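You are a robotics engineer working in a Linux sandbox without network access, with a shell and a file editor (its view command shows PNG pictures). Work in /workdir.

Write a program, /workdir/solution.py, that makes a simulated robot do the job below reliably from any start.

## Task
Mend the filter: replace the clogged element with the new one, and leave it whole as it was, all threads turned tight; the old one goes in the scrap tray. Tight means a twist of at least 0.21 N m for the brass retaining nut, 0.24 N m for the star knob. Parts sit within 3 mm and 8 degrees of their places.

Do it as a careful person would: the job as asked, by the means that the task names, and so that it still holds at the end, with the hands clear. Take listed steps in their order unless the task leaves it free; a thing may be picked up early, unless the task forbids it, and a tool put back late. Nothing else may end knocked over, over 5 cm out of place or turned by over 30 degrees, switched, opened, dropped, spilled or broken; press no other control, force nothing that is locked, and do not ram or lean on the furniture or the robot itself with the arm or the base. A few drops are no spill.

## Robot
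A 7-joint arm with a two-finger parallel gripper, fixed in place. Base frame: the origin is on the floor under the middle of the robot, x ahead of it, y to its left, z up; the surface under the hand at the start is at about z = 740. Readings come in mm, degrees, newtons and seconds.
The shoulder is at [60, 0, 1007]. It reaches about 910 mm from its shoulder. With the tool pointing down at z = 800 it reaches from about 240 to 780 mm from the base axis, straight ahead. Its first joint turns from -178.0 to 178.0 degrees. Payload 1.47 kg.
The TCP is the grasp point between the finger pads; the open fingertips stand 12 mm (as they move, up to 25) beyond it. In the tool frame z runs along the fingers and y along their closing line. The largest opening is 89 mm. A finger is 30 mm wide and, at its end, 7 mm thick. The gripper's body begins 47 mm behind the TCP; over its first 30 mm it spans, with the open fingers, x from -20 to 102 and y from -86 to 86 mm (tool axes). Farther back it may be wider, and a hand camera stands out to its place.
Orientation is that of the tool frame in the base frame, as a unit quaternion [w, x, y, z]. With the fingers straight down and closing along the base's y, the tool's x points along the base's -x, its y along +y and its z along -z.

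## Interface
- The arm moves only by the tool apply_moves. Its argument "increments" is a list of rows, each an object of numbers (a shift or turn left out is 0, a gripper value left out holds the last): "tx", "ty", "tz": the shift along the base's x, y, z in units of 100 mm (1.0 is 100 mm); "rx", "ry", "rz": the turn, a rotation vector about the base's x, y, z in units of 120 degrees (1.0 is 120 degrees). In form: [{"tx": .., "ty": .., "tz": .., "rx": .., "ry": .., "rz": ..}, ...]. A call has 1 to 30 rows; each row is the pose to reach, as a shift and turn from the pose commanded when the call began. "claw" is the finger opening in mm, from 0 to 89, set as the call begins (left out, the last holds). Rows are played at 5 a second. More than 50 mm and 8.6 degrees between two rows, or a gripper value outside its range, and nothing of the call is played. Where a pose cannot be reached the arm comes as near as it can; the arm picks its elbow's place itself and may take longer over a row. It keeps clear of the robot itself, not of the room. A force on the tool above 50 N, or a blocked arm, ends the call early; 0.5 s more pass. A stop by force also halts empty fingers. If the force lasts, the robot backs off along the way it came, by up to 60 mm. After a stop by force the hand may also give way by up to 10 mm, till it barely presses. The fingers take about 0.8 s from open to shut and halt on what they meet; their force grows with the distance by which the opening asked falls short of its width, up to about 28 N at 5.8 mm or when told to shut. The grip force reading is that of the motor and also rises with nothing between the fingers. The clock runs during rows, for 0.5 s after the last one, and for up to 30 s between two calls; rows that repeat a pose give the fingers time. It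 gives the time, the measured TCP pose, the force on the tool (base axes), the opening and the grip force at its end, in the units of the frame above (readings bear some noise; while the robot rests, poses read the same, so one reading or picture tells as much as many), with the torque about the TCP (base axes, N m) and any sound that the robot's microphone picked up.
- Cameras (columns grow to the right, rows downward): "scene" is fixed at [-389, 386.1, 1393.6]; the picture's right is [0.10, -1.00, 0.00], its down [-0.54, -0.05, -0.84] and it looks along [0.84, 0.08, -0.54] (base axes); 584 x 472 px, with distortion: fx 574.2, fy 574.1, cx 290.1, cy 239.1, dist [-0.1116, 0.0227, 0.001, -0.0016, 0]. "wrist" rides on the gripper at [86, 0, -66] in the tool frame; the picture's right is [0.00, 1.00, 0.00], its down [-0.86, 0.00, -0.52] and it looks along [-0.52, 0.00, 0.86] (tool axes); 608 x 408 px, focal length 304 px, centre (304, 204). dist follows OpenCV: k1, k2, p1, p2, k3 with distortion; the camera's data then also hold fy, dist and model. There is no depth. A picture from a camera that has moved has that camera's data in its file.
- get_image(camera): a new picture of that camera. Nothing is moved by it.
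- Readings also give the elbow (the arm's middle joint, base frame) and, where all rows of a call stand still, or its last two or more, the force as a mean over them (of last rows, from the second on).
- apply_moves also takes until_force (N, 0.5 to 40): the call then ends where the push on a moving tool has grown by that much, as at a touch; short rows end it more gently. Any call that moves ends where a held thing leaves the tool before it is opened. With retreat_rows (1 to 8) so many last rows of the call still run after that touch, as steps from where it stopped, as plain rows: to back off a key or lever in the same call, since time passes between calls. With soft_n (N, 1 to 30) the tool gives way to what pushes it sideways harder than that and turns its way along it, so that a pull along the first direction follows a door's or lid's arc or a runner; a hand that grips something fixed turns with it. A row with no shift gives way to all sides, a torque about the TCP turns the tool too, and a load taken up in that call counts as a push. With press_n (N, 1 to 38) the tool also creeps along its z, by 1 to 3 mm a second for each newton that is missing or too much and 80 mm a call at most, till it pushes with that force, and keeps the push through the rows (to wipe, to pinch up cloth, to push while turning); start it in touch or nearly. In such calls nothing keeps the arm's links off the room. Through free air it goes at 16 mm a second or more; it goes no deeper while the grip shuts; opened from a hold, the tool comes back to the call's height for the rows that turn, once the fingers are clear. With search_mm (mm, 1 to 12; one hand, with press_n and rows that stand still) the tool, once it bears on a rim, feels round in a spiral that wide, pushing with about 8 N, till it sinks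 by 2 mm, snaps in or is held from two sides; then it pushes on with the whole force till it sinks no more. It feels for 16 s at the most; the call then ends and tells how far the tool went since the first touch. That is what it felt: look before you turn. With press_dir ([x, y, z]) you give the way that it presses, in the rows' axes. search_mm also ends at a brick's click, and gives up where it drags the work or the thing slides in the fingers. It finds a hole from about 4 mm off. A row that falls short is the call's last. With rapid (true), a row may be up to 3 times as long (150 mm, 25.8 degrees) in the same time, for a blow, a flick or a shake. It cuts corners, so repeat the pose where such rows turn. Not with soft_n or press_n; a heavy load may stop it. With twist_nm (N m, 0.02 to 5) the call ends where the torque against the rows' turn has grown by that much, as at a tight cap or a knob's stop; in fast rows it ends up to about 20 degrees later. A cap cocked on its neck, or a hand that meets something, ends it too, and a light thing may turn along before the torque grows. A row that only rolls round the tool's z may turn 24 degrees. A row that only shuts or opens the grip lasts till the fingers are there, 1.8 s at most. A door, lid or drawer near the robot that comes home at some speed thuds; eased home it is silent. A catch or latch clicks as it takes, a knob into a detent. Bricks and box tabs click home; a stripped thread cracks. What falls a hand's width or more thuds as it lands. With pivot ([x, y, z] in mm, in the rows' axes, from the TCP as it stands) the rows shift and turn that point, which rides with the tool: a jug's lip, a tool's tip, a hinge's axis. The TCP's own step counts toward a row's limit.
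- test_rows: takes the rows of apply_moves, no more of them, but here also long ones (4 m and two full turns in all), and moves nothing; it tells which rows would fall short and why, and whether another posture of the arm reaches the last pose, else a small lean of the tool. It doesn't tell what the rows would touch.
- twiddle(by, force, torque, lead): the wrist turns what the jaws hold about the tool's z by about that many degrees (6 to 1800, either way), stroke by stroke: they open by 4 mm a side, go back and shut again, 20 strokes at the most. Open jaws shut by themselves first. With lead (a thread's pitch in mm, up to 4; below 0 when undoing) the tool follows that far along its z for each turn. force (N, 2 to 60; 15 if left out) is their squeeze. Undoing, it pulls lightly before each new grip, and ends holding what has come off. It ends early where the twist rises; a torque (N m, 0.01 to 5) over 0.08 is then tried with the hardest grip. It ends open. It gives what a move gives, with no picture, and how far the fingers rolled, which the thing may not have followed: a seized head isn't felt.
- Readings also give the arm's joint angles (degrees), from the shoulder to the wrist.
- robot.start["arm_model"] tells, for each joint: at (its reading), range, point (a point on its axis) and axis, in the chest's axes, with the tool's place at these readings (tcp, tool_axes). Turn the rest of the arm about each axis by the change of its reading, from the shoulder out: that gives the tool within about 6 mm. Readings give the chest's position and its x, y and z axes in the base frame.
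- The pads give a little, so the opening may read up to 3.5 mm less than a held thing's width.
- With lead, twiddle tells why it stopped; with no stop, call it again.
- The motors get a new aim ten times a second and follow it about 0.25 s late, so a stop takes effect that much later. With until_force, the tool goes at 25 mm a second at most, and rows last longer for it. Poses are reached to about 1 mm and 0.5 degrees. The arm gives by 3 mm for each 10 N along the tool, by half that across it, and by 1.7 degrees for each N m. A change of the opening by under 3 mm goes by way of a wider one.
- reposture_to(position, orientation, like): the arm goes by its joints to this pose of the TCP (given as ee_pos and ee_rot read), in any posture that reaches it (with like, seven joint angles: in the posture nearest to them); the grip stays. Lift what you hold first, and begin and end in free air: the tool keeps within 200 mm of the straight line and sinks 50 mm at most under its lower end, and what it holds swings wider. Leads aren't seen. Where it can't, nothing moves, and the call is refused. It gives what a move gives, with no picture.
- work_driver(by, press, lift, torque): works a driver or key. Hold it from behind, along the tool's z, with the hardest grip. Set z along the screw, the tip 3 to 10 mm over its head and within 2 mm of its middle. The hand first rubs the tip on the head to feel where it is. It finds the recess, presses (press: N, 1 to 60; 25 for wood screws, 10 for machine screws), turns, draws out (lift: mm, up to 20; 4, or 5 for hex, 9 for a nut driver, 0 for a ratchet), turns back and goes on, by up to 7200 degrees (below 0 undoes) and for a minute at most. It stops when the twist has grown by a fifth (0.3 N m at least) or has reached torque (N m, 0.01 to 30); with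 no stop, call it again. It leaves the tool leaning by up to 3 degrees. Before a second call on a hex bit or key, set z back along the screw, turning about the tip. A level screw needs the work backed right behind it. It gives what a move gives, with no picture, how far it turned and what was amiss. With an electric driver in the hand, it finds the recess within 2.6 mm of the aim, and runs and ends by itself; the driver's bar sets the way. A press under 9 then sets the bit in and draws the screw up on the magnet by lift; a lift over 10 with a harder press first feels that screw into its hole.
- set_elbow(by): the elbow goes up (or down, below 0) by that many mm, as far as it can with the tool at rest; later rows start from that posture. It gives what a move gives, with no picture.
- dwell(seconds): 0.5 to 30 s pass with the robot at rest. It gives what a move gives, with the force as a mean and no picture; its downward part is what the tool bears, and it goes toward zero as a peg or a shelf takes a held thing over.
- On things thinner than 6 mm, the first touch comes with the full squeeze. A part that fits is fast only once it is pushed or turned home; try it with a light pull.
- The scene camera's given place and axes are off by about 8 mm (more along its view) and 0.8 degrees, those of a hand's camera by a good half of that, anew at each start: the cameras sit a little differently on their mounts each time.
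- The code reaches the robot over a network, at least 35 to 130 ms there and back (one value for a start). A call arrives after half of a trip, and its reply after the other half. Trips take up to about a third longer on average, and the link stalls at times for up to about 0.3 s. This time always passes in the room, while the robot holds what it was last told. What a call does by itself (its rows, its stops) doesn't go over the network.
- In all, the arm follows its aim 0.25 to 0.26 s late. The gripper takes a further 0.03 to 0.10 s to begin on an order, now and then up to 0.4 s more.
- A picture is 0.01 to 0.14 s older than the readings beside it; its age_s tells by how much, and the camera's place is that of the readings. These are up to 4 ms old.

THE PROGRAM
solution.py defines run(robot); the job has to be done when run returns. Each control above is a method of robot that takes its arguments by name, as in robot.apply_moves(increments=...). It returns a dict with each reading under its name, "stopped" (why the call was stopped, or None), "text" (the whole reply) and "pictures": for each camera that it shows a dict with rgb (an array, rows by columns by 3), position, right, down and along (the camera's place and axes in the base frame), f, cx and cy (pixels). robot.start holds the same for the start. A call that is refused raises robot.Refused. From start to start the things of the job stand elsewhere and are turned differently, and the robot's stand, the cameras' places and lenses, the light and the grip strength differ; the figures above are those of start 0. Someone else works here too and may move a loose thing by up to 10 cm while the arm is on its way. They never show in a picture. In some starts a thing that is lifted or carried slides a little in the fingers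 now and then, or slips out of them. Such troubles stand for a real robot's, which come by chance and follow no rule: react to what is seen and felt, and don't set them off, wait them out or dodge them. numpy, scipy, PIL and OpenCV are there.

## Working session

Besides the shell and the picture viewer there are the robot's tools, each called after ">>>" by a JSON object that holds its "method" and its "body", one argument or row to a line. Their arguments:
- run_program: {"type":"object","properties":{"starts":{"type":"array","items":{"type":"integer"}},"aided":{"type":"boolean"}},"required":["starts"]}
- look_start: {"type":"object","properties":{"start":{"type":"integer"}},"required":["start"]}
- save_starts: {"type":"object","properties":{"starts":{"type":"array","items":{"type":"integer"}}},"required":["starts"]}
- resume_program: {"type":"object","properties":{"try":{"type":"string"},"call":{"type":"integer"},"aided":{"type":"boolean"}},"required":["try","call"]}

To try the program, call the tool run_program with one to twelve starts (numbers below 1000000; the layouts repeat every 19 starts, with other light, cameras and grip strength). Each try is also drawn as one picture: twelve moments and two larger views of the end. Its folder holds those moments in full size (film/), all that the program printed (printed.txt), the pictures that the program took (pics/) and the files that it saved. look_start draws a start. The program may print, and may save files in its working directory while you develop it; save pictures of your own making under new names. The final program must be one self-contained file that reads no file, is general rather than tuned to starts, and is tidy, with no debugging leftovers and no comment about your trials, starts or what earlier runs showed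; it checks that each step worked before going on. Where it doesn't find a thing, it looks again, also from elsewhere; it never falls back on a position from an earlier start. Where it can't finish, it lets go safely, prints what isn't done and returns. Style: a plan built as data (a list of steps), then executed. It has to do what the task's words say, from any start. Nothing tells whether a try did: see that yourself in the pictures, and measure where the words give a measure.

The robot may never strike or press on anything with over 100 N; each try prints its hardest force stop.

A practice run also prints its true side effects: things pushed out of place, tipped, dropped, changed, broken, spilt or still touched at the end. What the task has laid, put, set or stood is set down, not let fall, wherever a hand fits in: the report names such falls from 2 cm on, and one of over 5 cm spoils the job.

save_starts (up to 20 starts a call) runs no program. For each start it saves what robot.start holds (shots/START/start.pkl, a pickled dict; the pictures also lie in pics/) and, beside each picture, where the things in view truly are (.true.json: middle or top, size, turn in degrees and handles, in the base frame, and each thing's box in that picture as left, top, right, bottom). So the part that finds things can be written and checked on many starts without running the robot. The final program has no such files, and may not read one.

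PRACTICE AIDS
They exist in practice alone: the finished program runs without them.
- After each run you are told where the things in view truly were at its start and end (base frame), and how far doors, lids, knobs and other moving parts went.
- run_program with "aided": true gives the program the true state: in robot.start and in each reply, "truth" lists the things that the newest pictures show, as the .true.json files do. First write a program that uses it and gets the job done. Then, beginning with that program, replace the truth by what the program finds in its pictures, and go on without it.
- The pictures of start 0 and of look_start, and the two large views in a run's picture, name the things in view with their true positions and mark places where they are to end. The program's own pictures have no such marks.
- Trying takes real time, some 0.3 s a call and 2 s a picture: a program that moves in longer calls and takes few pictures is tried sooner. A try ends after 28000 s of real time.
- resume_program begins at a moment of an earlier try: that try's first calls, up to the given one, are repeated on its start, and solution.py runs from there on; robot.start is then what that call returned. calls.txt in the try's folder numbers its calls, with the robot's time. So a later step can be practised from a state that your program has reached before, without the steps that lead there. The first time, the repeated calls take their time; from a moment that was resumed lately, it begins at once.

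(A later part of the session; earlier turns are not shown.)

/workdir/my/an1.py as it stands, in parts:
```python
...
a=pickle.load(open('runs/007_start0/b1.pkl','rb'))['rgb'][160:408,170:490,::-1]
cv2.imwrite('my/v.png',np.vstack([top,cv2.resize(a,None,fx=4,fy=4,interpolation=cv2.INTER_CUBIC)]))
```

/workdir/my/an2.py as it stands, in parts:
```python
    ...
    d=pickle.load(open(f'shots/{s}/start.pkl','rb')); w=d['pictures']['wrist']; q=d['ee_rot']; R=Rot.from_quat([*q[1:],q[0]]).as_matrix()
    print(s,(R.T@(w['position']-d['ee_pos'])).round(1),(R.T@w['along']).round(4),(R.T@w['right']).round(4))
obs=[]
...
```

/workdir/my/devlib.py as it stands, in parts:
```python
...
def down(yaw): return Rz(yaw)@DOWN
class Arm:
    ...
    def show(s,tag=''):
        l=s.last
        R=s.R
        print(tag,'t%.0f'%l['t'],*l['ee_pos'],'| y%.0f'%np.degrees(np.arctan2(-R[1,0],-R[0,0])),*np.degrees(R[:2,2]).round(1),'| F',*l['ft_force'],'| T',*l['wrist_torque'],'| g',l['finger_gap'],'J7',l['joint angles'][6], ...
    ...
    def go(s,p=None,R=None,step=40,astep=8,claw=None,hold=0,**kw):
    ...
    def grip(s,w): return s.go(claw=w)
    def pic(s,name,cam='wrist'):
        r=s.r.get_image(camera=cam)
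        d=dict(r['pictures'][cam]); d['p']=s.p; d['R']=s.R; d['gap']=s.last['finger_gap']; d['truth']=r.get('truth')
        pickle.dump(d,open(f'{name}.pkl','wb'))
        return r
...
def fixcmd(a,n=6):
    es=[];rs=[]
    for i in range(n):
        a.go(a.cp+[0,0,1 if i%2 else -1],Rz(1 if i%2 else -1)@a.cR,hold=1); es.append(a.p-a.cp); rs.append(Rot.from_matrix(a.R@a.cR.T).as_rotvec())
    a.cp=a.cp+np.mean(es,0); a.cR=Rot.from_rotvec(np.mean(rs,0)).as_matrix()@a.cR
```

```bash
cd /workdir; cat my/devlib.py > solution.py; cat >> solution.py <<'E'
def run(robot):
    a=Arm(robot); fixcmd(a,4)
    k=np.array([240.3,452.6,0.]); u=np.array([.7071,-.7071,0]); v=np.array([.7071,.7071,0]); Z=np.array([0,0,1.])
    def tilt(R,d): return R@Rot.from_euler('y',d,degrees=True).as_matrix()
    for i,(q,Y) in enumerate((([274,305,0],-20),([341,340,0],-45-180))):
        R=tilt(down(Y),-30); x=down(Y)[:,0]
        if i==1: Y=-200; R=tilt(down(Y),-30); x=down(Y)[:,0]
        q=np.array(q)+x*(0 if i==0 else 20)
        a.go(q+Z*960,down(-110)); a.go(q+Z*960,R,claw=89); 
        a.go(q+Z*830,hold=2); a.pic(f'a{i}0'); a.go(q+Z*812+x*15,hold=2,step=10,until_force=5); a.show(); a.pic(f'a{i}1'); a.go(q+Z*960)
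    a.go([100,400,1000],down(-90)); a.go([20,420,1000],down(-90),hold=2); a.show(); a.pic('s0','scene')
    a.go([20,420,1000],down(-170),hold=2); a.pic('s1','scene'); a.grip(40); a.go(hold=3); a.pic('s2','scene')
    for g in (89,75,60,45,32,15,0):
        a.grip(g); a.go(hold=2); a.pic(f'g{g:02d}')
E
```

```text
(no output)
```

>>> {"method": "resume_program", "body": {
  "try": "007_start0",
  "call": 210,
  "aided": true
}}

```text
start 0: the program ran to its end; ended at 498 s after 47 calls; force stops 0; side effects: none; picture: runs/011_start0/film.png
truly, at the start (base frame, mm): element middle [252.0, 593.0, 786.0], turned -9.0 degrees; filter cover middle [240.0, 453.0, 835.0], turned -45.0 degrees; star knob middle [240.0, 453.0, 891.0], turned -45.0 degrees; scrap tray top [445.0, 382.0, 762.0], turned -45.0 degrees; filter head middle [240.0, 453.0, 829.0], turned -45.0 degrees; filter kit board middle [255.0, 467.0, 749.0], turned -45.0 degrees; scrap tray middle [445.0, 382.0, 773.0], turned -45.0 degrees
truly, at the end (base frame, mm): element middle [252.0, 593.0, 786.0], turned -9.0 degrees; filter cover middle [63.0, 516.0, 803.0], turned -45.0 degrees; brass retaining nut middle [339.0, 339.0, 766.0], turned -60.0 degrees; star knob middle [274.0, 305.0, 769.0], turned -62.0 degrees; filter head middle [240.0, 453.0, 829.0], turned -45.0 degrees; filter kit board middle [255.0, 467.0, 749.0], turned -45.0 degrees; knurled collet nut middle [42.0, 792.0, 752.0], turned 135.0 degrees
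 t459 258.7 311.1 812.1 | y-20 26.9 -10.2 | F -0.2 0.5 -0.1 | T 0.01 0.02 0.01 | g 88.9 J7 -50.6 
 t470 373.6 327.3 810.3 | y160 -27.0 10.2 | F -0.8 -0.1 0.0 | T 0.0 0.0 -0.01 | g 88.9 J7 47.5 
 t476 20.1 418.7 1000.0 | y-90 -0.2 0.0 | F -0.1 0.4 1.0 | T -0.04 0.01 -0.01 | g 88.9 J7 -8.7
```

```bash
cd /workdir; cat > my/an3.py <<'E'
import pickle,cv2,numpy as np
from scipy.spatial.transform import Rotation as Rot
L=[]
for n in ('s0','s1','s2'):
    d=pickle.load(open(f'runs/011_start0/{n}.pkl','rb'))
    C=np.c_[d['right'],d['down'],d['along']]
    K=np.array([[d['f'],0,d['cx']],[0,d['fy'],d['cy']],[0,0,1]])
    ax=0 if n=='s0' else 1
    A,Zs=np.meshgrid(np.arange(-130,130,.5),np.arange(-280,50,.5))
    P=d['p']+A[...,None]*d['R'][:,ax]+Zs[...,None]*d['R'][:,2]
    uv=cv2.projectPoints(((P-d['position'])@C).reshape(-1,3),np.zeros(3),np.zeros(3),K,d['dist'])[0].reshape(*A.shape,2).astype(np.float32)
    im=cv2.remap(d['rgb'][:,:,::-1].copy(),uv[...,0],uv[...,1],cv2.INTER_CUBIC)
    for x in range(-100,101,50): cv2.line(im,((x+130)*2,0),((x+130)*2,660),(0,255,0),1)
    for z in range(-250,50,50): cv2.line(im,(0,(z+280)*2),(520,(z+280)*2),(0,255,0),1); cv2.putText(im,str(z),(0,(z+280)*2),0,.5,(0,0,255))
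    L.append(im)
top=np.hstack(L)
b=np.hstack([pickle.load(open(f'runs/011_start0/{n}.pkl','rb'))['rgb'][:,:,::-1] for n in ('a01','a11')])
b=cv2.resize(b,(1560,523))
cv2.imwrite('my/v.png',np.vstack([top,b]))
E
python3 my/an3.py
```

```text
(no output)
```

View /workdir/my/v.png

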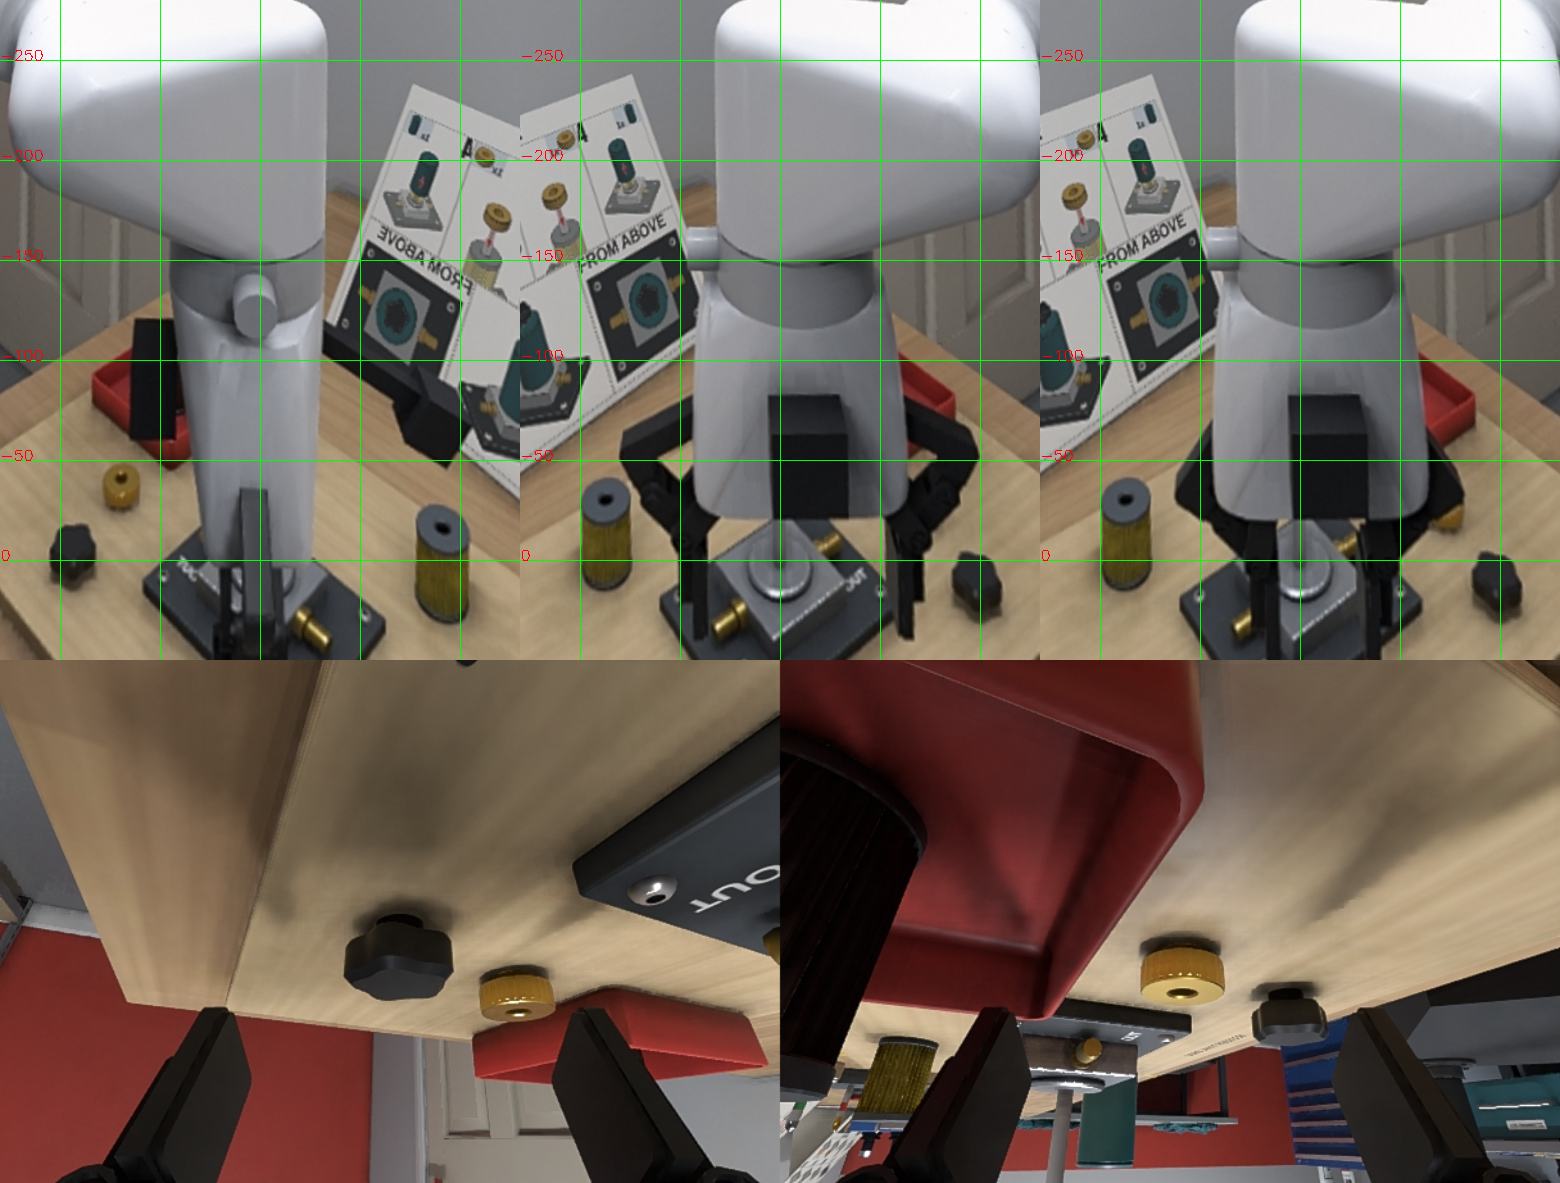

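```bash
cd /workdir; cat > my/p1_motion.py <<'E'
"""Change the element of the coolant filter.

All lengths are in mm and all angles in degrees, in the robot's base frame unless said otherwise.
"""
from dataclasses import dataclass

import cv2
import numpy as np
from scipy.optimize import least_squares
from scipy.spatial.transform import Rotation

# ---------------------------------------------------------------------------------------------
# Geometry
# ---------------------------------------------------------------------------------------------

UP = np.array([0.0, 0.0, 1.0])
TOOL_DOWN = np.diag([-1.0, 1.0, -1.0])
SHOULDER = np.array([60.0, 0.0, 1007.0])


class Trouble(Exception):
    """A step could not be done."""


def unit(v):
    return v / np.maximum(np.linalg.norm(v, axis=-1, keepdims=True), 1e-9)


def turn(vector):
    """The rotation matrix of a rotation vector."""
    return Rotation.from_rotvec(np.array(vector, float), degrees=True).as_matrix()


def turn_vector(matrix):
    return Rotation.from_matrix(matrix).as_rotvec(degrees=True)


def swing(a, b):
    """The shortest rotation, as a vector, that takes direction a to direction b."""
    cross = np.cross(a, b)
    return unit(cross) * np.degrees(np.arctan2(np.linalg.norm(cross), a @ b))


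def angle_between(a, b):
    return np.degrees(np.arccos(np.clip(a @ b, -1, 1)))


def heading(v):
    return np.degrees(np.arctan2(v[1], v[0]))


def direction(angle):
    return np.array([np.cos(np.radians(angle)), np.sin(np.radians(angle)), 0.0])


def wrap(angle):
    return (angle + 180) % 360 - 180


def at_height(p, z):
    return np.array([p[0], p[1], z], float)


def level_distance(a, b):
    return np.hypot(a[0] - b[0], a[1] - b[1])


@dataclass
class Pose:
    p: np.ndarray
    R: np.ndarray

    def __matmul__(self, other):
        return Pose(self.p + self.R @ other.p, self.R @ other.R)

    def inverse(self):
        return Pose(-self.p @ self.R, self.R.T)

    def to_world(self, points):
        return points @ self.R.T + self.p

    def to_local(self, points):
        return (points - self.p) @ self.R

    def shifted(self, by):
        return Pose(self.p + by, self.R)

    def at_height(self, z):
        return Pose(at_height(self.p, z), self.R)

    def turned(self, vector, about):
        R = turn(vector)
        return Pose(about + R @ (self.p - about), R @ self.R)

    @property
    def axis(self):
        return self.R[:, 2]


def tool_pose(p, facing, pitch=0.0):
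    """The tool with its camera side towards the heading `facing`; `pitch` raises that side."""
    return Pose(np.array(p, float), turn(UP * (facing + 180)) @ TOOL_DOWN @ turn([0, pitch, 0]))


def outward(p):
    """The heading from the shoulder to p. A tool facing this way has its wrist at mid-range."""
    return heading(p - SHOULDER)


def attitude(pose, wrist=0.0):
    """A tool's orientation as (facing, lean about x, lean about y), with the facing unwrapped
    to the value that puts the last joint nearest to `wrist`."""
    lean = swing(-UP, pose.axis)
    middle = outward(pose.p) - wrist
    facing = middle + wrap(heading(turn(-lean) @ pose.R[:, 0]) - middle)
    return np.array([facing, lean[0], lean[1]])


def wrist_angle(pose):
    return outward(pose.p) - attitude(pose)[0]


def wrist_centre(pose):
    flange = pose.p - 247 * pose.axis
    away = flange - SHOULDER - 150 * UP
    return flange - 76 * unit(away - (away @ pose.axis) * pose.axis)


def within_reach(pose):
    stretch = np.linalg.norm(wrist_centre(pose) - SHOULDER)
    return 240 < stretch < 632 and abs(wrist_angle(pose)) < 128


# ---------------------------------------------------------------------------------------------
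# The arm
# ---------------------------------------------------------------------------------------------

class Arm:
    """Moves to absolute poses. Rows count from the commanded pose, so that is kept in `aim`."""

    def __init__(self, robot):
        self.robot = robot
        self.state = robot.start
        self.aim = self.pose
        self.aim_samples = 1

    @property
    def pose(self):
        w, x, y, z = self.state["ee_rot"]
        return Pose(np.array(self.state["ee_pos"], float), Rotation.from_quat([x, y, z, w]).as_matrix())

    @property
    def gap(self):
        return self.state["finger_gap"]

    @property
    def force(self):
        return np.array(self.state.get("mean force", self.state["ft_force"]), float)

    @property
    def twist(self):
        return self.state["wrist_torque"][2]

    def rows(self, poses):
        return [self.row(q.p - self.aim.p, turn_vector(q.R @ self.aim.R.T)) for q in poses]

    @staticmethod
    def row(shift, rotation):
        values = np.concatenate([np.asarray(shift) / 100, np.asarray(rotation) / 120])
        return dict(zip(("tx", "ty", "tz", "rx", "ry", "rz"), map(float, values)))

    def path(self, goals, step):
        """Poses, one a row, along straight legs through the goals; each leg eases in and out."""
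        p, a = self.aim.p, attitude(self.aim, self.state["joint angles"][6])
        poses = []
        for goal in goals:
            b = attitude(goal)
            angle = np.hypot(b[0] - a[0], np.linalg.norm(b[1:] - a[1:]))
            size = max(np.linalg.norm(goal.p - p) / step, angle / 7.5)
            n = int(np.ceil(size)) + (2 if size > 1 and step > 10 else 0)
            i = np.arange(n) + 0.5
            pace = np.minimum(1, np.minimum(i, n - i) / 2) if step > 10 else np.ones(n)
            for s in np.cumsum(pace) / max(pace.sum(), 1e-9):
                facing, *lean = a + s * (b - a)
                poses.append(Pose(p + s * (goal.p - p), turn([*lean, 0]) @ tool_pose(p, facing).R))
            p, a = goal.p, b
        return poses

    def move(self, *goals, step=40.0, settle=0, **options):
        """Go through the goals. Returns why the move was stopped, or None."""
        poses = self.path(goals, step)
        poses += [poses[-1] if poses else self.aim] * max(settle, 0 if poses else 1)
        while poses:
            n = 1
            while n < min(30, len(poses)) and np.linalg.norm(turn_vector(poses[n].R @ self.aim.R.T)) < 165:
                n += 1
            batch, poses = poses[:n], poses[n:]
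            self.state = self.robot.apply_moves(increments=self.rows(batch), **options)
            if self.state["stopped"]:
                self.recover_aim([self.aim] + batch)
                return self.state["stopped"]
            self.aim = batch[-1]
        if settle >= 2:
            self.correct_aim()
        return None

    def recover_aim(self, poses):
        """After a stop the aim lies on the rows' line if the reply says so, else at the tool."""
        here = self.pose
        if "row's line" not in self.state["stopped"]:
            self.aim, self.aim_samples = here, 1
            return
        marks = []
        for a, b in zip(poses, poses[1:]):
            leg = b.p - a.p
            s = np.clip((here.p - a.p) @ leg / max(leg @ leg, 1e-9), 0, 1)
            marks.append(Pose(a.p + s * leg, turn(s * turn_vector(b.R @ a.R.T)) @ a.R))
        self.aim = min(marks, key=lambda q: np.linalg.norm(q.p - here.p)
                       + np.linalg.norm(turn_vector(q.R @ here.R.T)))

    def correct_aim(self):
        """At rest in free air the tool scatters about the commanded pose: average that in."""
        here = self.pose
        if np.linalg.norm(self.force[:2]) > 2.5:
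            return
        self.aim_samples = min(self.aim_samples + 1, 6)
        gain = 1.0 if np.linalg.norm(here.p - self.aim.p) > 5 else 1 / self.aim_samples
        self.aim = Pose(self.aim.p + gain * (here.p - self.aim.p),
                        turn(gain * turn_vector(here.R @ self.aim.R.T)) @ self.aim.R)

    def grip(self, opening):
        self.state = self.robot.apply_moves(increments=[self.row([0] * 3, [0] * 3)], claw=float(opening))
        return self.gap

    def roll(self, angle, rise=0.0, pace=22.0, wait=0, **options):
        """Turn about the tool's own axis, anticlockwise from above, after `wait` still rows."""
        n = int(np.ceil(abs(angle) / pace))
        vector = -self.aim.axis * angle
        shares = [0.0] * wait + [(i + 1) / n for i in range(n)]
        self.state = self.robot.apply_moves(
            increments=[self.row(UP * rise * s, vector * s) for s in shares], **options)
        if self.state["stopped"]:
            self.aim, self.aim_samples = self.pose, 1
        else:
            self.aim = Pose(self.aim.p + UP * rise, turn(vector) @ self.aim.R)
        return self.state["stopped"]
E
cat my/p1_motion.py > solution.py; cat >> solution.py <<'E'

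import pickle
def truth(r,name):
    for t in r['truth']:
        if t['name']==name and 'centre' in t: return t
def run(robot):
    a=Arm(robot); seen={}
    def note(r):
        for t in r['truth']:
            if 'centre' in t: seen[t['name']]=t
    note(robot.start)
    def pic(name):
        r=robot.get_image(camera='wrist'); note(r)
        d=dict(r['pictures']['wrist']); d['p']=a.pose.p; d['R']=a.pose.R; d['gap']=a.gap; d['truth']=dict(seen)
        pickle.dump(d,open(name+'.pkl','wb'))
        print(name,a.state['t'],(a.pose.p-a.aim.p).round(1),a.state['joint angles'],round(wrist_angle(a.pose)),a.state['stopped'])
    F=np.array(seen['filter cover']['centre']); o=outward(F)
    def look(target,facing,pitch,dist):
        q=tool_pose(target,facing,pitch)
        return q.shifted(-q.R@(np.array([86,0,-66])+dist*np.array([-.517,0,.856])))
    a.move(look(at_height(F,760),o,25,400),settle=2); pic('c0')
    a.move(tool_pose(at_height(F,1000)-30*direction(o+110),o+110,12),settle=2); pic('c1')
    a.move(tool_pose(at_height(F,940),o+90,0),settle=2); pic('c2')
    a.move(tool_pose(at_height(F,950)+35*direction(o),o,-18),settle=2); pic('c3')
    a.move(tool_pose(at_height(F,940),o-90,0),settle=2); pic('c4')
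    a.move(tool_pose(at_height(F,1000)-30*direction(o-110),o-110,12),settle=2); pic('c5')
    E=np.array(seen['element']['centre']); o=outward(E)
    a.move(look(E,o,31,330),settle=2); pic('e0')
    pitch=0 if level_distance(E,SHOULDER)<690 else 35
    q=tool_pose(E,o,pitch); a.move(q.shifted(-q.axis*120),settle=2,until_force=10) if 0 else a.move(q.shifted(UP*110),settle=2); pic('e1')
    r=robot.test_rows(increments=a.rows([q.shifted(UP*60),q.shifted(UP*60+direction(o)*300)])); print(r)
    L=seen.get('filter leaflet'); B=seen['filter kit board']; R=turn(UP*B['yaw'])
    print('LEAF',L and (((np.array(L['centre'])-F)@R).round(),L['yaw']-B['yaw'],L['size']),'EL',((E-F)@R).round(),round(level_distance(E,SHOULDER)))
E
```

```text
(no output)
```

>>> {"method": "run_program", "body": {
  "starts": [1,2,3,4,5,7,8,9,10,14,16,18],
  "aided": true
}}

```text
start 1: the program ran to its end; ended at 30 s after 17 calls; force stops 0; side effects: none; picture: runs/012_start1/film.png
truly, at the start (base frame, mm): element middle [502.0, 439.0, 786.0], turned 24.0 degrees; filter cover middle [440.0, 200.0, 835.0], turned -90.0 degrees; star knob middle [440.0, 200.0, 891.0], turned -90.0 degrees; scrap tray top [535.0, 5.0, 762.0], turned -90.0 degrees; filter head middle [440.0, 200.0, 829.0], turned -90.0 degrees; filter kit board middle [460.0, 200.0, 749.0], turned -90.0 degrees; knurled collet nut middle [540.0, 580.0, 752.0], turned 90.0 degrees
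truly, at the end (base frame, mm): element middle [502.0, 439.0, 786.0], turned 24.0 degrees; filter cover middle [440.0, 200.0, 835.0], turned -90.0 degrees; star knob middle [440.0, 200.0, 891.0], turned -90.0 degrees; scrap tray top [535.0, 5.0, 762.0], turned -90.0 degrees; knurled collet nut middle [672.0, 580.0, 752.0], turned 90.0 degrees; filter head middle [440.0, 200.0, 829.0], turned -90.0 degrees; filter kit board middle [460.0, 200.0, 749.0], turned -90.0 degrees; knurled collet nut middle [738.0, 580.0, 752.0], turned 90.0 degrees; blue banded twist drill middle [751.0, 649.0, 781.0], turned -90.0 degrees; knurled collet nut middle [804.0, 580.0, 752.0], turned 90.0 degrees; green collet middle [751.0, 701.0, 760.0], turned -90.0 degrees; filter leaflet middle [814.0, 125.0, 873.0], turned -100.0 degrees
the arm is stretched; short by 204.0 mm and 0.0 degrees; no clear posture reaches the last pose from here)', 'truth': [{'name': 'element', 'centre': [502.0, 439.0, 786.0], 'size': [40.0, 40.0, 56.0], 'yaw': 24.0, 'tilt': 0, 'foot_top_z': [758.0, 814.0]}, {'name': 'filter cover', 'centre': [440.0, 200.0, 835.0], 'size': [58.0, 58.0, 90.0], 'yaw': -90.0, 'tilt': 0, 'foot_top_z': [790.0, 880.0]}, {'name': 'star knob', 'centre': [440.0, 200.0, 891.0], 'size': [36.0, 34.0, 23.0], 'yaw': -90.0, 'tilt': 0, 'foot_top_z': [880.0, 903.0]}, {'name': 'scrap tray', 'top': [535.0, 5.0, 762.0], 'size': [110.0, 110.0], 'yaw': -90.0}, {'name': 'knurled collet nut', 'centre': [540.0, 580.0, 752.0], 'size': [34.0, 34.0, 24.0], 'yaw': 90.0, 'tilt': 0, 'foot_top_z': [740.0, 764.0]}, {'name': 'knurled collet nut', 'centre': [606.0, 580.0, 752.0], 'size': [34.0, 34.0, 24.0], 'yaw': 90.0, 'tilt': 0, 'foot_top_z': [740.0, 764.0]}, {'name': 'white banded end mill', 'centre': [559.0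, 649.0, 781.0], 'size': [10.0, 10.0, 75.0], 'yaw': -90.0, 'tilt': 0, 'foot_top_z': [744.0, 819.0]}, {'name': 'yellow banded spot drill', 'centre': [607.0, 649.0, 781.0], 'size': [6.0, 6.0, 75.0], 'yaw': -90.0, 'tilt': 0, 'foot_top_z': [744.0, 819.0]}, {'name': 'knurled collet nut', 'centre': [672.0, 580.0, 752.0], 'size': [34.0, 34.0, 24.0], 'yaw': 90.0, 'tilt': 0, 'foot_top_z': [740.0, 764.0]}, {'name': 'filter head', 'centre': [440.0, 200.0, 829.0], 'size': [150.0, 110.0, 142.0], 'yaw': -90.0, 'tilt': 0, 'foot_top_z': [758.0, 900.0]}, {'name': 'filter kit board', 'centre': [460.0, 200.0, 749.0], 'size': [540.0, 300.0, 18.0], 'yaw': -90.0, 'tilt': 0, 'foot_top_z': [740.0, 758.0]}, {'name': 'red banded ball mill', 'centre': [655.0, 649.0, 781.0], 'size': [8.0, 8.0, 75.0], 'yaw': -90.0, 'tilt': 0, 'foot_top_z': [744.0, 819.0]}, {'name': 'knurled collet nut', 'centre': [738.0, 580.0, 752.0], 'size': [34.0, 34.0, 24.0], 'yaw': 90.0, 'tilt': 0, 'foot_top_z': [740.0, 764.0]}, {'name': 'green banded chamfer mill', 'centre': [703.0, 649.0, 781.0], 'size': [12.0, 12.0, 75.0], 'yaw': -90.0, 'tilt': 0, 'foot_top_z': [744.0, 819.0]}, {'name': 'blue collet', 'centre': [607.0, 701.0, 760.0], 'size': [19.0, 19.0, 32.0], 'yaw': -90.0, 'tilt': 0, 'foot_top_z': [744.0, 776.0]}, {'name': 'red collet', 'centre': [655.0, 701.0, 760.0], 'size': [19.0, 19.0, 32.0], 'yaw': -90.0, 'tilt': 0, 'foot_top_z': [744.0, 776.0]}], 'pictures': {}}
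LEAF (array([ 75., 374.,  38.]), -10.0, [420.0, 193.0, 265.0]) EL [-239.   62.  -49.] 623

start 2: the program ran to its end; ended at 30 s after 17 calls; force stops 0; side effects: none; picture: runs/012_start2/film.png
truly, at the start (base frame, mm): element middle [328.0, 691.0, 760.0], turned -44.0 degrees; filter cover middle [311.0, 382.0, 835.0], turned -45.0 degrees; star knob middle [311.0, 382.0, 891.0], turned -45.0 degrees; scrap tray top [516.0, 311.0, 762.0], turned -45.0 degrees; filter head middle [311.0, 382.0, 829.0], turned -45.0 degrees; filter kit board middle [325.0, 396.0, 749.0], turned -45.0 degrees
truly, at the end (base frame, mm): element middle [328.0, 691.0, 760.0], turned -44.0 degrees; filter cover middle [311.0, 382.0, 835.0], turned -45.0 degrees; star knob middle [311.0, 382.0, 891.0], turned -45.0 degrees; scrap tray top [516.0, 311.0, 762.0], turned -45.0 degrees; knurled collet nut middle [206.0, 815.0, 752.0], turned 135.0 degrees; knurled collet nut middle [160.0, 768.0, 752.0], turned 135.0 degrees; knurled collet nut middle [253.0, 861.0, 752.0], turned 135.0 degrees; filter leaflet middle [561.0, 662.0, 873.0], turned -42.0 degrees; knurled collet nut middle [113.0, 721.0, 752.0], turned 135.0 degrees; knurled collet nut middle [300.0, 908.0, 752.0], turned 135.0 degrees; red banded ball mill middle [146.0, 851.0, 781.0], turned -45.0 degrees; green banded chamfer mill middle [180.0, 885.0, 781.0], turned -45.0 degrees; yellow banded spot drill middle [112.0, 817.0, 781.0], turned -45.0 degrees; blue banded twist drill middle [214.0, 919.0, 781.0], turned -45.0 degrees; white banded end mill middle [78.0, 783.0, 781.0], turned -45.0 degrees; filter kit board middle [325.0, 396.0, 749.0], turned -45.0 degrees
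 by 189.0 mm and 0.0 degrees; no clear posture reaches the last pose from here)', 'truth': [{'name': 'element', 'centre': [328.0, 691.0, 760.0], 'size': [40.0, 40.0, 56.0], 'yaw': -44.0, 'tilt': 90, 'foot_top_z': [736.0, 784.0]}, {'name': 'filter cover', 'centre': [311.0, 382.0, 835.0], 'size': [58.0, 58.0, 90.0], 'yaw': -45.0, 'tilt': 0, 'foot_top_z': [790.0, 880.0]}, {'name': 'star knob', 'centre': [311.0, 382.0, 891.0], 'size': [36.0, 34.0, 23.0], 'yaw': -45.0, 'tilt': 0, 'foot_top_z': [880.0, 903.0]}, {'name': 'scrap tray', 'top': [516.0, 311.0, 762.0], 'size': [110.0, 110.0], 'yaw': -45.0}, {'name': 'knurled collet nut', 'centre': [206.0, 815.0, 752.0], 'size': [34.0, 34.0, 24.0], 'yaw': 135.0, 'tilt': 0, 'foot_top_z': [740.0, 764.0]}, {'name': 'knurled collet nut', 'centre': [160.0, 768.0, 752.0], 'size': [34.0, 34.0, 24.0], 'yaw': 135.0, 'tilt': 0, 'foot_top_z': [740.0, 764.0]}, {'name': 'knurled collet nut', 'centre': [253.0, 861.0, 752.0], 'size': [34.0, 34.0, 24.0], 'yaw': 135.0, 'tilt': 0, 'foot_top_z': [740.0, 764.0]}, {'name': 'filter leaflet', 'centre': [561.0, 662.0, 873.0], 'size': [420.0, 193.0, 265.0], 'yaw': -42.0, 'tilt': 0, 'foot_top_z': [740.0, 1005.0]}, {'name': 'knurled collet nut', 'centre': [113.0, 721.0, 752.0], 'size': [34.0, 34.0, 24.0], 'yaw': 135.0, 'tilt': 0, 'foot_top_z': [740.0, 764.0]}, {'name': 'knurled collet nut', 'centre': [300.0, 908.0, 752.0], 'size': [34.0, 34.0, 24.0], 'yaw': 135.0, 'tilt': 0, 'foot_top_z': [740.0, 764.0]}, {'name': 'red banded ball mill', 'centre': [146.0, 851.0, 781.0], 'size': [8.0, 8.0, 75.0], 'yaw': -45.0, 'tilt': 0, 'foot_top_z': [744.0, 819.0]}, {'name': 'green banded chamfer mill', 'centre': [180.0, 885.0, 781.0], 'size': [12.0, 12.0, 75.0], 'yaw': -45.0, 'tilt': 0, 'foot_top_z': [744.0, 819.0]}, {'name':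 'yellow banded spot drill', 'centre': [112.0, 817.0, 781.0], 'size': [6.0, 6.0, 75.0], 'yaw': -45.0, 'tilt': 0, 'foot_top_z': [744.0, 819.0]}, {'name': 'blue banded twist drill', 'centre': [214.0, 919.0, 781.0], 'size': [7.0, 7.0, 75.0], 'yaw': -45.0, 'tilt': 0, 'foot_top_z': [744.0, 819.0]}, {'name': 'white banded end mill', 'centre': [78.0, 783.0, 781.0], 'size': [10.0, 10.0, 75.0], 'yaw': -45.0, 'tilt': 0, 'foot_top_z': [744.0, 819.0]}, {'name': 'filter kit board', 'centre': [325.0, 396.0, 749.0], 'size': [540.0, 300.0, 18.0], 'yaw': -45.0, 'tilt': 0, 'foot_top_z': [740.0, 758.0]}], 'pictures': {}}
LEAF (array([-21., 375.,  38.]), 3.0, [420.0, 193.0, 265.0]) EL [-206.  231.  -75.] 741

start 3: the program ran to its end; ended at 33 s after 18 calls; force stops 0; side effects: none; picture: runs/012_start3/film.png
truly, at the start (base frame, mm): element middle [631.0, 286.0, 768.0], turned 134.0 degrees; filter cover middle [440.0, 100.0, 835.0], turned -90.0 degrees; star knob middle [440.0, 100.0, 891.0], turned -90.0 degrees; scrap tray top [535.0, -95.0, 762.0], turned -90.0 degrees; scrap tray middle [535.0, -95.0, 773.0], turned -90.0 degrees; filter head middle [440.0, 100.0, 829.0], turned -90.0 degrees
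truly, at the end (base frame, mm): element middle [631.0, 286.0, 768.0], turned 134.0 degrees; filter cover middle [440.0, 100.0, 835.0], turned -90.0 degrees; star knob middle [440.0, 100.0, 891.0], turned -90.0 degrees; scrap tray top [535.0, -95.0, 762.0], turned -90.0 degrees; knurled collet nut middle [606.0, 480.0, 752.0], turned 90.0 degrees; knurled collet nut middle [672.0, 480.0, 752.0], turned 90.0 degrees; knurled collet nut middle [540.0, 480.0, 752.0], turned 90.0 degrees; knurled collet nut middle [738.0, 480.0, 752.0], turned 90.0 degrees; yellow banded spot drill middle [607.0, 549.0, 781.0], turned -90.0 degrees; red banded ball mill middle [655.0, 549.0, 781.0], turned -90.0 degrees; filter kit board middle [460.0, 100.0, 749.0], turned -90.0 degrees; filter head middle [440.0, 100.0, 829.0], turned -90.0 degrees; knurled collet nut middle [804.0, 480.0, 752.0], turned 90.0 degrees; white banded end mill middle [559.0, 549.0, 781.0], turned -90.0 degrees; green banded chamfer mill middle [703.0, 549.0, 781.0], turned -90.0 degrees; blue banded twist drill middle [751.0, 549.0, 781.0], turned -90.0 degrees
d; short by 216.0 mm and 0.0 degrees; no clear posture reaches the last pose from here)', 'truth': [{'name': 'element', 'centre': [631.0, 286.0, 768.0], 'size': [40.0, 40.0, 56.0], 'yaw': 134.0, 'tilt': 0, 'foot_top_z': [740.0, 796.0]}, {'name': 'filter cover', 'centre': [440.0, 100.0, 835.0], 'size': [58.0, 58.0, 90.0], 'yaw': -90.0, 'tilt': 0, 'foot_top_z': [790.0, 880.0]}, {'name': 'star knob', 'centre': [440.0, 100.0, 891.0], 'size': [36.0, 34.0, 23.0], 'yaw': -90.0, 'tilt': 0, 'foot_top_z': [880.0, 903.0]}, {'name': 'scrap tray', 'top': [535.0, -95.0, 762.0], 'size': [110.0, 110.0], 'yaw': -90.0}, {'name': 'knurled collet nut', 'centre': [606.0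, 480.0, 752.0], 'size': [34.0, 34.0, 24.0], 'yaw': 90.0, 'tilt': 0, 'foot_top_z': [740.0, 764.0]}, {'name': 'knurled collet nut', 'centre': [672.0, 480.0, 752.0], 'size': [34.0, 34.0, 24.0], 'yaw': 90.0, 'tilt': 0, 'foot_top_z': [740.0, 764.0]}, {'name': 'knurled collet nut', 'centre': [540.0, 480.0, 752.0], 'size': [34.0, 34.0, 24.0], 'yaw': 90.0, 'tilt': 0, 'foot_top_z': [740.0, 764.0]}, {'name': 'knurled collet nut', 'centre': [738.0, 480.0, 752.0], 'size': [34.0, 34.0, 24.0], 'yaw': 90.0, 'tilt': 0, 'foot_top_z': [740.0, 764.0]}, {'name': 'yellow banded spot drill', 'centre': [607.0, 549.0, 781.0], 'size': [6.0, 6.0, 75.0], 'yaw': -90.0, 'tilt': 0, 'foot_top_z': [744.0, 819.0]}, {'name': 'red banded ball mill', 'centre': [655.0, 549.0, 781.0], 'size': [8.0, 8.0, 75.0], 'yaw': -90.0, 'tilt': 0, 'foot_top_z': [744.0, 819.0]}, {'name': 'filter kit board', 'centre': [460.0, 100.0, 749.0], 'size': [540.0, 300.0, 18.0], 'yaw': -90.0, 'tilt': 0, 'foot_top_z': [740.0, 758.0]}, {'name': 'filter head', 'centre': [440.0, 100.0, 829.0], 'size': [150.0, 110.0, 142.0], 'yaw': -90.0, 'tilt': 0, 'foot_top_z': [758.0, 900.0]}, {'name': 'knurled collet nut', 'centre': [804.0, 480.0, 752.0], 'size': [34.0, 34.0, 24.0], 'yaw': 90.0, 'tilt': 0, 'foot_top_z': [740.0, 764.0]}, {'name': 'white banded end mill', 'centre': [559.0, 549.0, 781.0], 'size': [10.0, 10.0, 75.0], 'yaw': -90.0, 'tilt': 0, 'foot_top_z': [744.0, 819.0]}, {'name': 'green banded chamfer mill', 'centre': [703.0, 549.0, 781.0], 'size': [12.0, 12.0, 75.0], 'yaw': -90.0, 'tilt': 0, 'foot_top_z': [744.0, 819.0]}, {'name': 'blue banded twist drill', 'centre': [751.0, 549.0, 781.0], 'size': [7.0, 7.0, 75.0], 'yaw': -90.0, 'tilt': 0, 'foot_top_z': [744.0, 819.0]}], 'pictures': {}}
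LEAF (array([ 97., 346.,  38.]), 12.0, [420.0, 193.0, 265.0]) EL [-186.  191.  -67.] 639

start 4: the program ran to its end; ended at 32 s after 18 calls; force stops 0; side effects: none; picture: runs/012_start4/film.png
truly, at the start (base frame, mm): element middle [537.0, 148.0, 786.0], turned -90.0 degrees; filter cover middle [440.0, 100.0, 835.0], turned -90.0 degrees; star knob middle [440.0, 100.0, 891.0], turned -90.0 degrees; scrap tray top [535.0, -95.0, 762.0], turned -90.0 degrees; filter head middle [440.0, 100.0, 829.0], turned -90.0 degrees; filter kit board middle [460.0, 100.0, 749.0], turned -90.0 degrees; scrap tray middle [535.0, -95.0, 773.0], turned -90.0 degrees; filter leaflet middle [768.0, 209.0, 873.0], turned -82.0 degrees
truly, at the end (base frame, mm): element middle [537.0, 148.0, 786.0], turned -90.0 degrees; filter cover middle [440.0, 100.0, 835.0], turned -90.0 degrees; star knob middle [440.0, 100.0, 891.0], turned -90.0 degrees; scrap tray top [535.0, -95.0, 762.0], turned -90.0 degrees; filter head middle [440.0, 100.0, 829.0], turned -90.0 degrees; filter kit board middle [460.0, 100.0, 749.0], turned -90.0 degrees; filter leaflet middle [768.0, 209.0, 873.0], turned -82.0 degrees; scrap tray middle [535.0, -95.0, 773.0], turned -90.0 degrees; knurled collet nut middle [540.0, 480.0, 752.0], turned 90.0 degrees; knurled collet nut middle [606.0, 480.0, 752.0], turned 90.0 degrees; knurled collet nut middle [672.0, 480.0, 752.0], turned 90.0 degrees; knurled collet nut middle [738.0, 480.0, 752.0], turned 90.0 degrees; white banded end mill middle [559.0, 549.0, 781.0], turned -90.0 degrees; knurled collet nut middle [804.0, 480.0, 752.0], turned 90.0 degrees
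132.7, -27.0, -108.3, 115.6, -30.5, 59.0, 21.9] 0 None
{'stopped': None, 'text': 'would fall short: row 2 (row 2: joint 1 at its end (1 is at the shoulder); short by 94.0 mm and 0.0 degrees; no clear posture reaches the last pose from here)', 'would fall short': 'row 2 (row 2: joint 1 at its end (1 is at the shoulder); short by 94.0 mm and 0.0 degrees; no clear posture reaches the last pose from here)', 'truth': [{'name': 'element', 'centre': [537.0, 148.0, 786.0], 'size': [40.0, 40.0, 56.0], 'yaw': -90.0, 'tilt': 0, 'foot_top_z': [758.0, 814.0]}, {'name': 'filter cover', 'centre': [440.0, 100.0, 835.0], 'size': [58.0, 58.0, 90.0], 'yaw': -90.0, 'tilt': 0, 'foot_top_z': [790.0, 880.0]}, {'name': 'star knob', 'centre': [440.0, 100.0, 891.0], 'size': [36.0, 34.0, 23.0], 'yaw': -90.0, 'tilt': 0, 'foot_top_z': [880.0, 903.0]}, {'name': 'scrap tray', 'top': [535.0, -95.0, 762.0], 'size': [110.0, 110.0], 'yaw': -90.0}, {'name': 'filter head', 'centre': [440.0, 100.0, 829.0], 'size': [150.0, 110.0, 142.0], 'yaw': -90.0, 'tilt': 0, 'foot_top_z': [758.0, 900.0]}, {'name': 'filter kit board', 'centre': [460.0, 100.0, 749.0], 'size': [540.0, 300.0, 18.0], 'yaw': -90.0, 'tilt': 0, 'foot_top_z': [740.0, 758.0]}, {'name': 'filter leaflet', 'centre': [768.0, 209.0, 873.0], 'size': [420.0, 193.0, 265.0], 'yaw': -82.0, 'tilt': 0, 'foot_top_z': [740.0, 1005.0]}, {'name': 'scrap tray', 'centre': [535.0, -95.0, 773.0], 'size': [120.0, 120.0, 30.0], 'yaw': -90.0, 'tilt': 0, 'foot_top_z': [758.0, 788.0]}, {'name': 'knurled collet nut', 'centre': [540.0, 480.0, 752.0], 'size': [34.0, 34.0, 24.0], 'yaw': 90.0, 'tilt': 0, 'foot_top_z': [740.0, 764.0]}, {'name': 'knurled collet nut', 'centre': [606.0, 480.0, 752.0], 'size': [34.0, 34.0, 24.0], 'yaw': 90.0, 'tilt': 0, 'foot_top_z': [740.0, 764.0]},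 {'name': 'knurled collet nut', 'centre': [672.0, 480.0, 752.0], 'size': [34.0, 34.0, 24.0], 'yaw': 90.0, 'tilt': 0, 'foot_top_z': [740.0, 764.0]}, {'name': 'knurled collet nut', 'centre': [738.0, 480.0, 752.0], 'size': [34.0, 34.0, 24.0], 'yaw': 90.0, 'tilt': 0, 'foot_top_z': [740.0, 764.0]}, {'name': 'white banded end mill', 'centre': [559.0, 549.0, 781.0], 'size': [10.0, 10.0, 75.0], 'yaw': -90.0, 'tilt': 0, 'foot_top_z': [744.0, 819.0]}, {'name': 'knurled collet nut', 'centre': [804.0, 480.0, 752.0], 'size': [34.0, 34.0, 24.0], 'yaw': 90.0, 'tilt': 0, 'foot_top_z': [740.0, 764.0]}], 'pictures': {}}
LEAF (array([-109.,  328.,   38.]), 8.0, [420.0, 193.0, 265.0]) EL [-48.  97. -49.] 499

start 5: the program ran to its end; ended at 33 s after 18 calls; force stops 0; side effects: none; picture: runs/012_start5/film.png
truly, at the start (base frame, mm): element middle [475.0, 264.0, 786.0], turned -49.0 degrees; filter cover middle [440.0, 100.0, 835.0], turned -90.0 degrees; star knob middle [440.0, 100.0, 891.0], turned -90.0 degrees; scrap tray top [535.0, -95.0, 762.0], turned -90.0 degrees; scrap tray middle [535.0, -95.0, 773.0], turned -90.0 degrees
truly, at the end (base frame, mm): element middle [475.0, 264.0, 786.0], turned -49.0 degrees; filter cover middle [440.0, 100.0, 835.0], turned -90.0 degrees; star knob middle [440.0, 100.0, 891.0], turned -90.0 degrees; filter head middle [440.0, 100.0, 829.0], turned -90.0 degrees; filter kit board middle [460.0, 100.0, 749.0], turned -90.0 degrees; knurled collet nut middle [540.0, 480.0, 752.0], turned 90.0 degrees; knurled collet nut middle [606.0, 480.0, 752.0], turned 90.0 degrees; filter leaflet middle [740.0, 103.0, 873.0], turned -88.0 degrees; white banded end mill middle [559.0, 549.0, 781.0], turned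 -90.0 degrees; knurled collet nut middle [672.0, 480.0, 752.0], turned 90.0 degrees; yellow banded spot drill middle [607.0, 549.0, 781.0], turned -90.0 degrees; red banded ball mill middle [655.0, 549.0, 781.0], turned -90.0 degrees; knurled collet nut middle [738.0, 480.0, 752.0], turned 90.0 degrees; yellow collet middle [559.0, 601.0, 760.0], turned -90.0 degrees; green banded chamfer mill middle [703.0, 549.0, 781.0], turned -90.0 degrees; scrap tray middle [535.0, -95.0, 773.0], turned -90.0 degrees
pose from here; it does with the tool turned by [16.0, -25.0, 0.0] degrees about the base axes)', 'truth': [{'name': 'element', 'centre': [475.0, 264.0, 786.0], 'size': [40.0, 40.0, 56.0], 'yaw': -49.0, 'tilt': 0, 'foot_top_z': [758.0, 814.0]}, {'name': 'filter cover', 'centre': [440.0, 100.0, 835.0], 'size': [58.0, 58.0, 90.0], 'yaw': -90.0, 'tilt': 0, 'foot_top_z': [790.0, 880.0]}, {'name': 'star knob', 'centre': [440.0, 100.0, 891.0], 'size': [36.0, 34.0, 23.0], 'yaw': -90.0, 'tilt': 0, 'foot_top_z': [880.0, 903.0]}, {'name': 'scrap tray', 'top': [535.0, -95.0, 762.0], 'size': [110.0, 110.0], 'yaw': -90.0}, {'name': 'filter head', 'centre': [440.0, 100.0, 829.0], 'size': [150.0, 110.0, 142.0], 'yaw': -90.0, 'tilt': 0, 'foot_top_z': [758.0, 900.0]}, {'name': 'filter kit board', 'centre': [460.0, 100.0, 749.0], 'size': [540.0, 300.0, 18.0], 'yaw': -90.0, 'tilt': 0, 'foot_top_z': [740.0, 758.0]}, {'name': 'knurled collet nut', 'centre': [540.0, 480.0, 752.0], 'size': [34.0, 34.0, 24.0], 'yaw': 90.0, 'tilt': 0, 'foot_top_z': [740.0, 764.0]}, {'name': 'knurled collet nut', 'centre': [606.0, 480.0, 752.0], 'size': [34.0, 34.0, 24.0], 'yaw': 90.0, 'tilt': 0, 'foot_top_z': [740.0, 764.0]}, {'name': 'filter leaflet', 'centre': [740.0, 103.0, 873.0], 'size': [420.0, 193.0, 265.0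], 'yaw': -88.0, 'tilt': 0, 'foot_top_z': [740.0, 1005.0]}, {'name': 'white banded end mill', 'centre': [559.0, 549.0, 781.0], 'size': [10.0, 10.0, 75.0], 'yaw': -90.0, 'tilt': 0, 'foot_top_z': [744.0, 819.0]}, {'name': 'knurled collet nut', 'centre': [672.0, 480.0, 752.0], 'size': [34.0, 34.0, 24.0], 'yaw': 90.0, 'tilt': 0, 'foot_top_z': [740.0, 764.0]}, {'name': 'yellow banded spot drill', 'centre': [607.0, 549.0, 781.0], 'size': [6.0, 6.0, 75.0], 'yaw': -90.0, 'tilt': 0, 'foot_top_z': [744.0, 819.0]}, {'name': 'red banded ball mill', 'centre': [655.0, 549.0, 781.0], 'size': [8.0, 8.0, 75.0], 'yaw': -90.0, 'tilt': 0, 'foot_top_z': [744.0, 819.0]}, {'name': 'knurled collet nut', 'centre': [738.0, 480.0, 752.0], 'size': [34.0, 34.0, 24.0], 'yaw': 90.0, 'tilt': 0, 'foot_top_z': [740.0, 764.0]}, {'name': 'yellow collet', 'centre': [559.0, 601.0, 760.0], 'size': [19.0, 19.0, 32.0], 'yaw': -90.0, 'tilt': 0, 'foot_top_z': [744.0, 776.0]}, {'name': 'green banded chamfer mill', 'centre': [703.0, 549.0, 781.0], 'size': [12.0, 12.0, 75.0], 'yaw': -90.0, 'tilt': 0, 'foot_top_z': [744.0, 819.0]}], 'pictures': {}}
LEAF (array([ -3., 300.,  38.]), 2.0, [420.0, 193.0, 265.0]) EL [-164.   35.  -49.] 492

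start 7: the program ran to its end; ended at 29 s after 17 calls; force stops 0; side effects: none; picture: runs/012_start7/film.png
truly, at the start (base frame, mm): element middle [245.0, 780.0, 786.0], turned -178.0 degrees; filter cover middle [276.0, 559.0, 835.0], turned -45.0 degrees; star knob middle [276.0, 559.0, 891.0], turned -45.0 degrees; scrap tray top [481.0, 488.0, 762.0], turned -45.0 degrees
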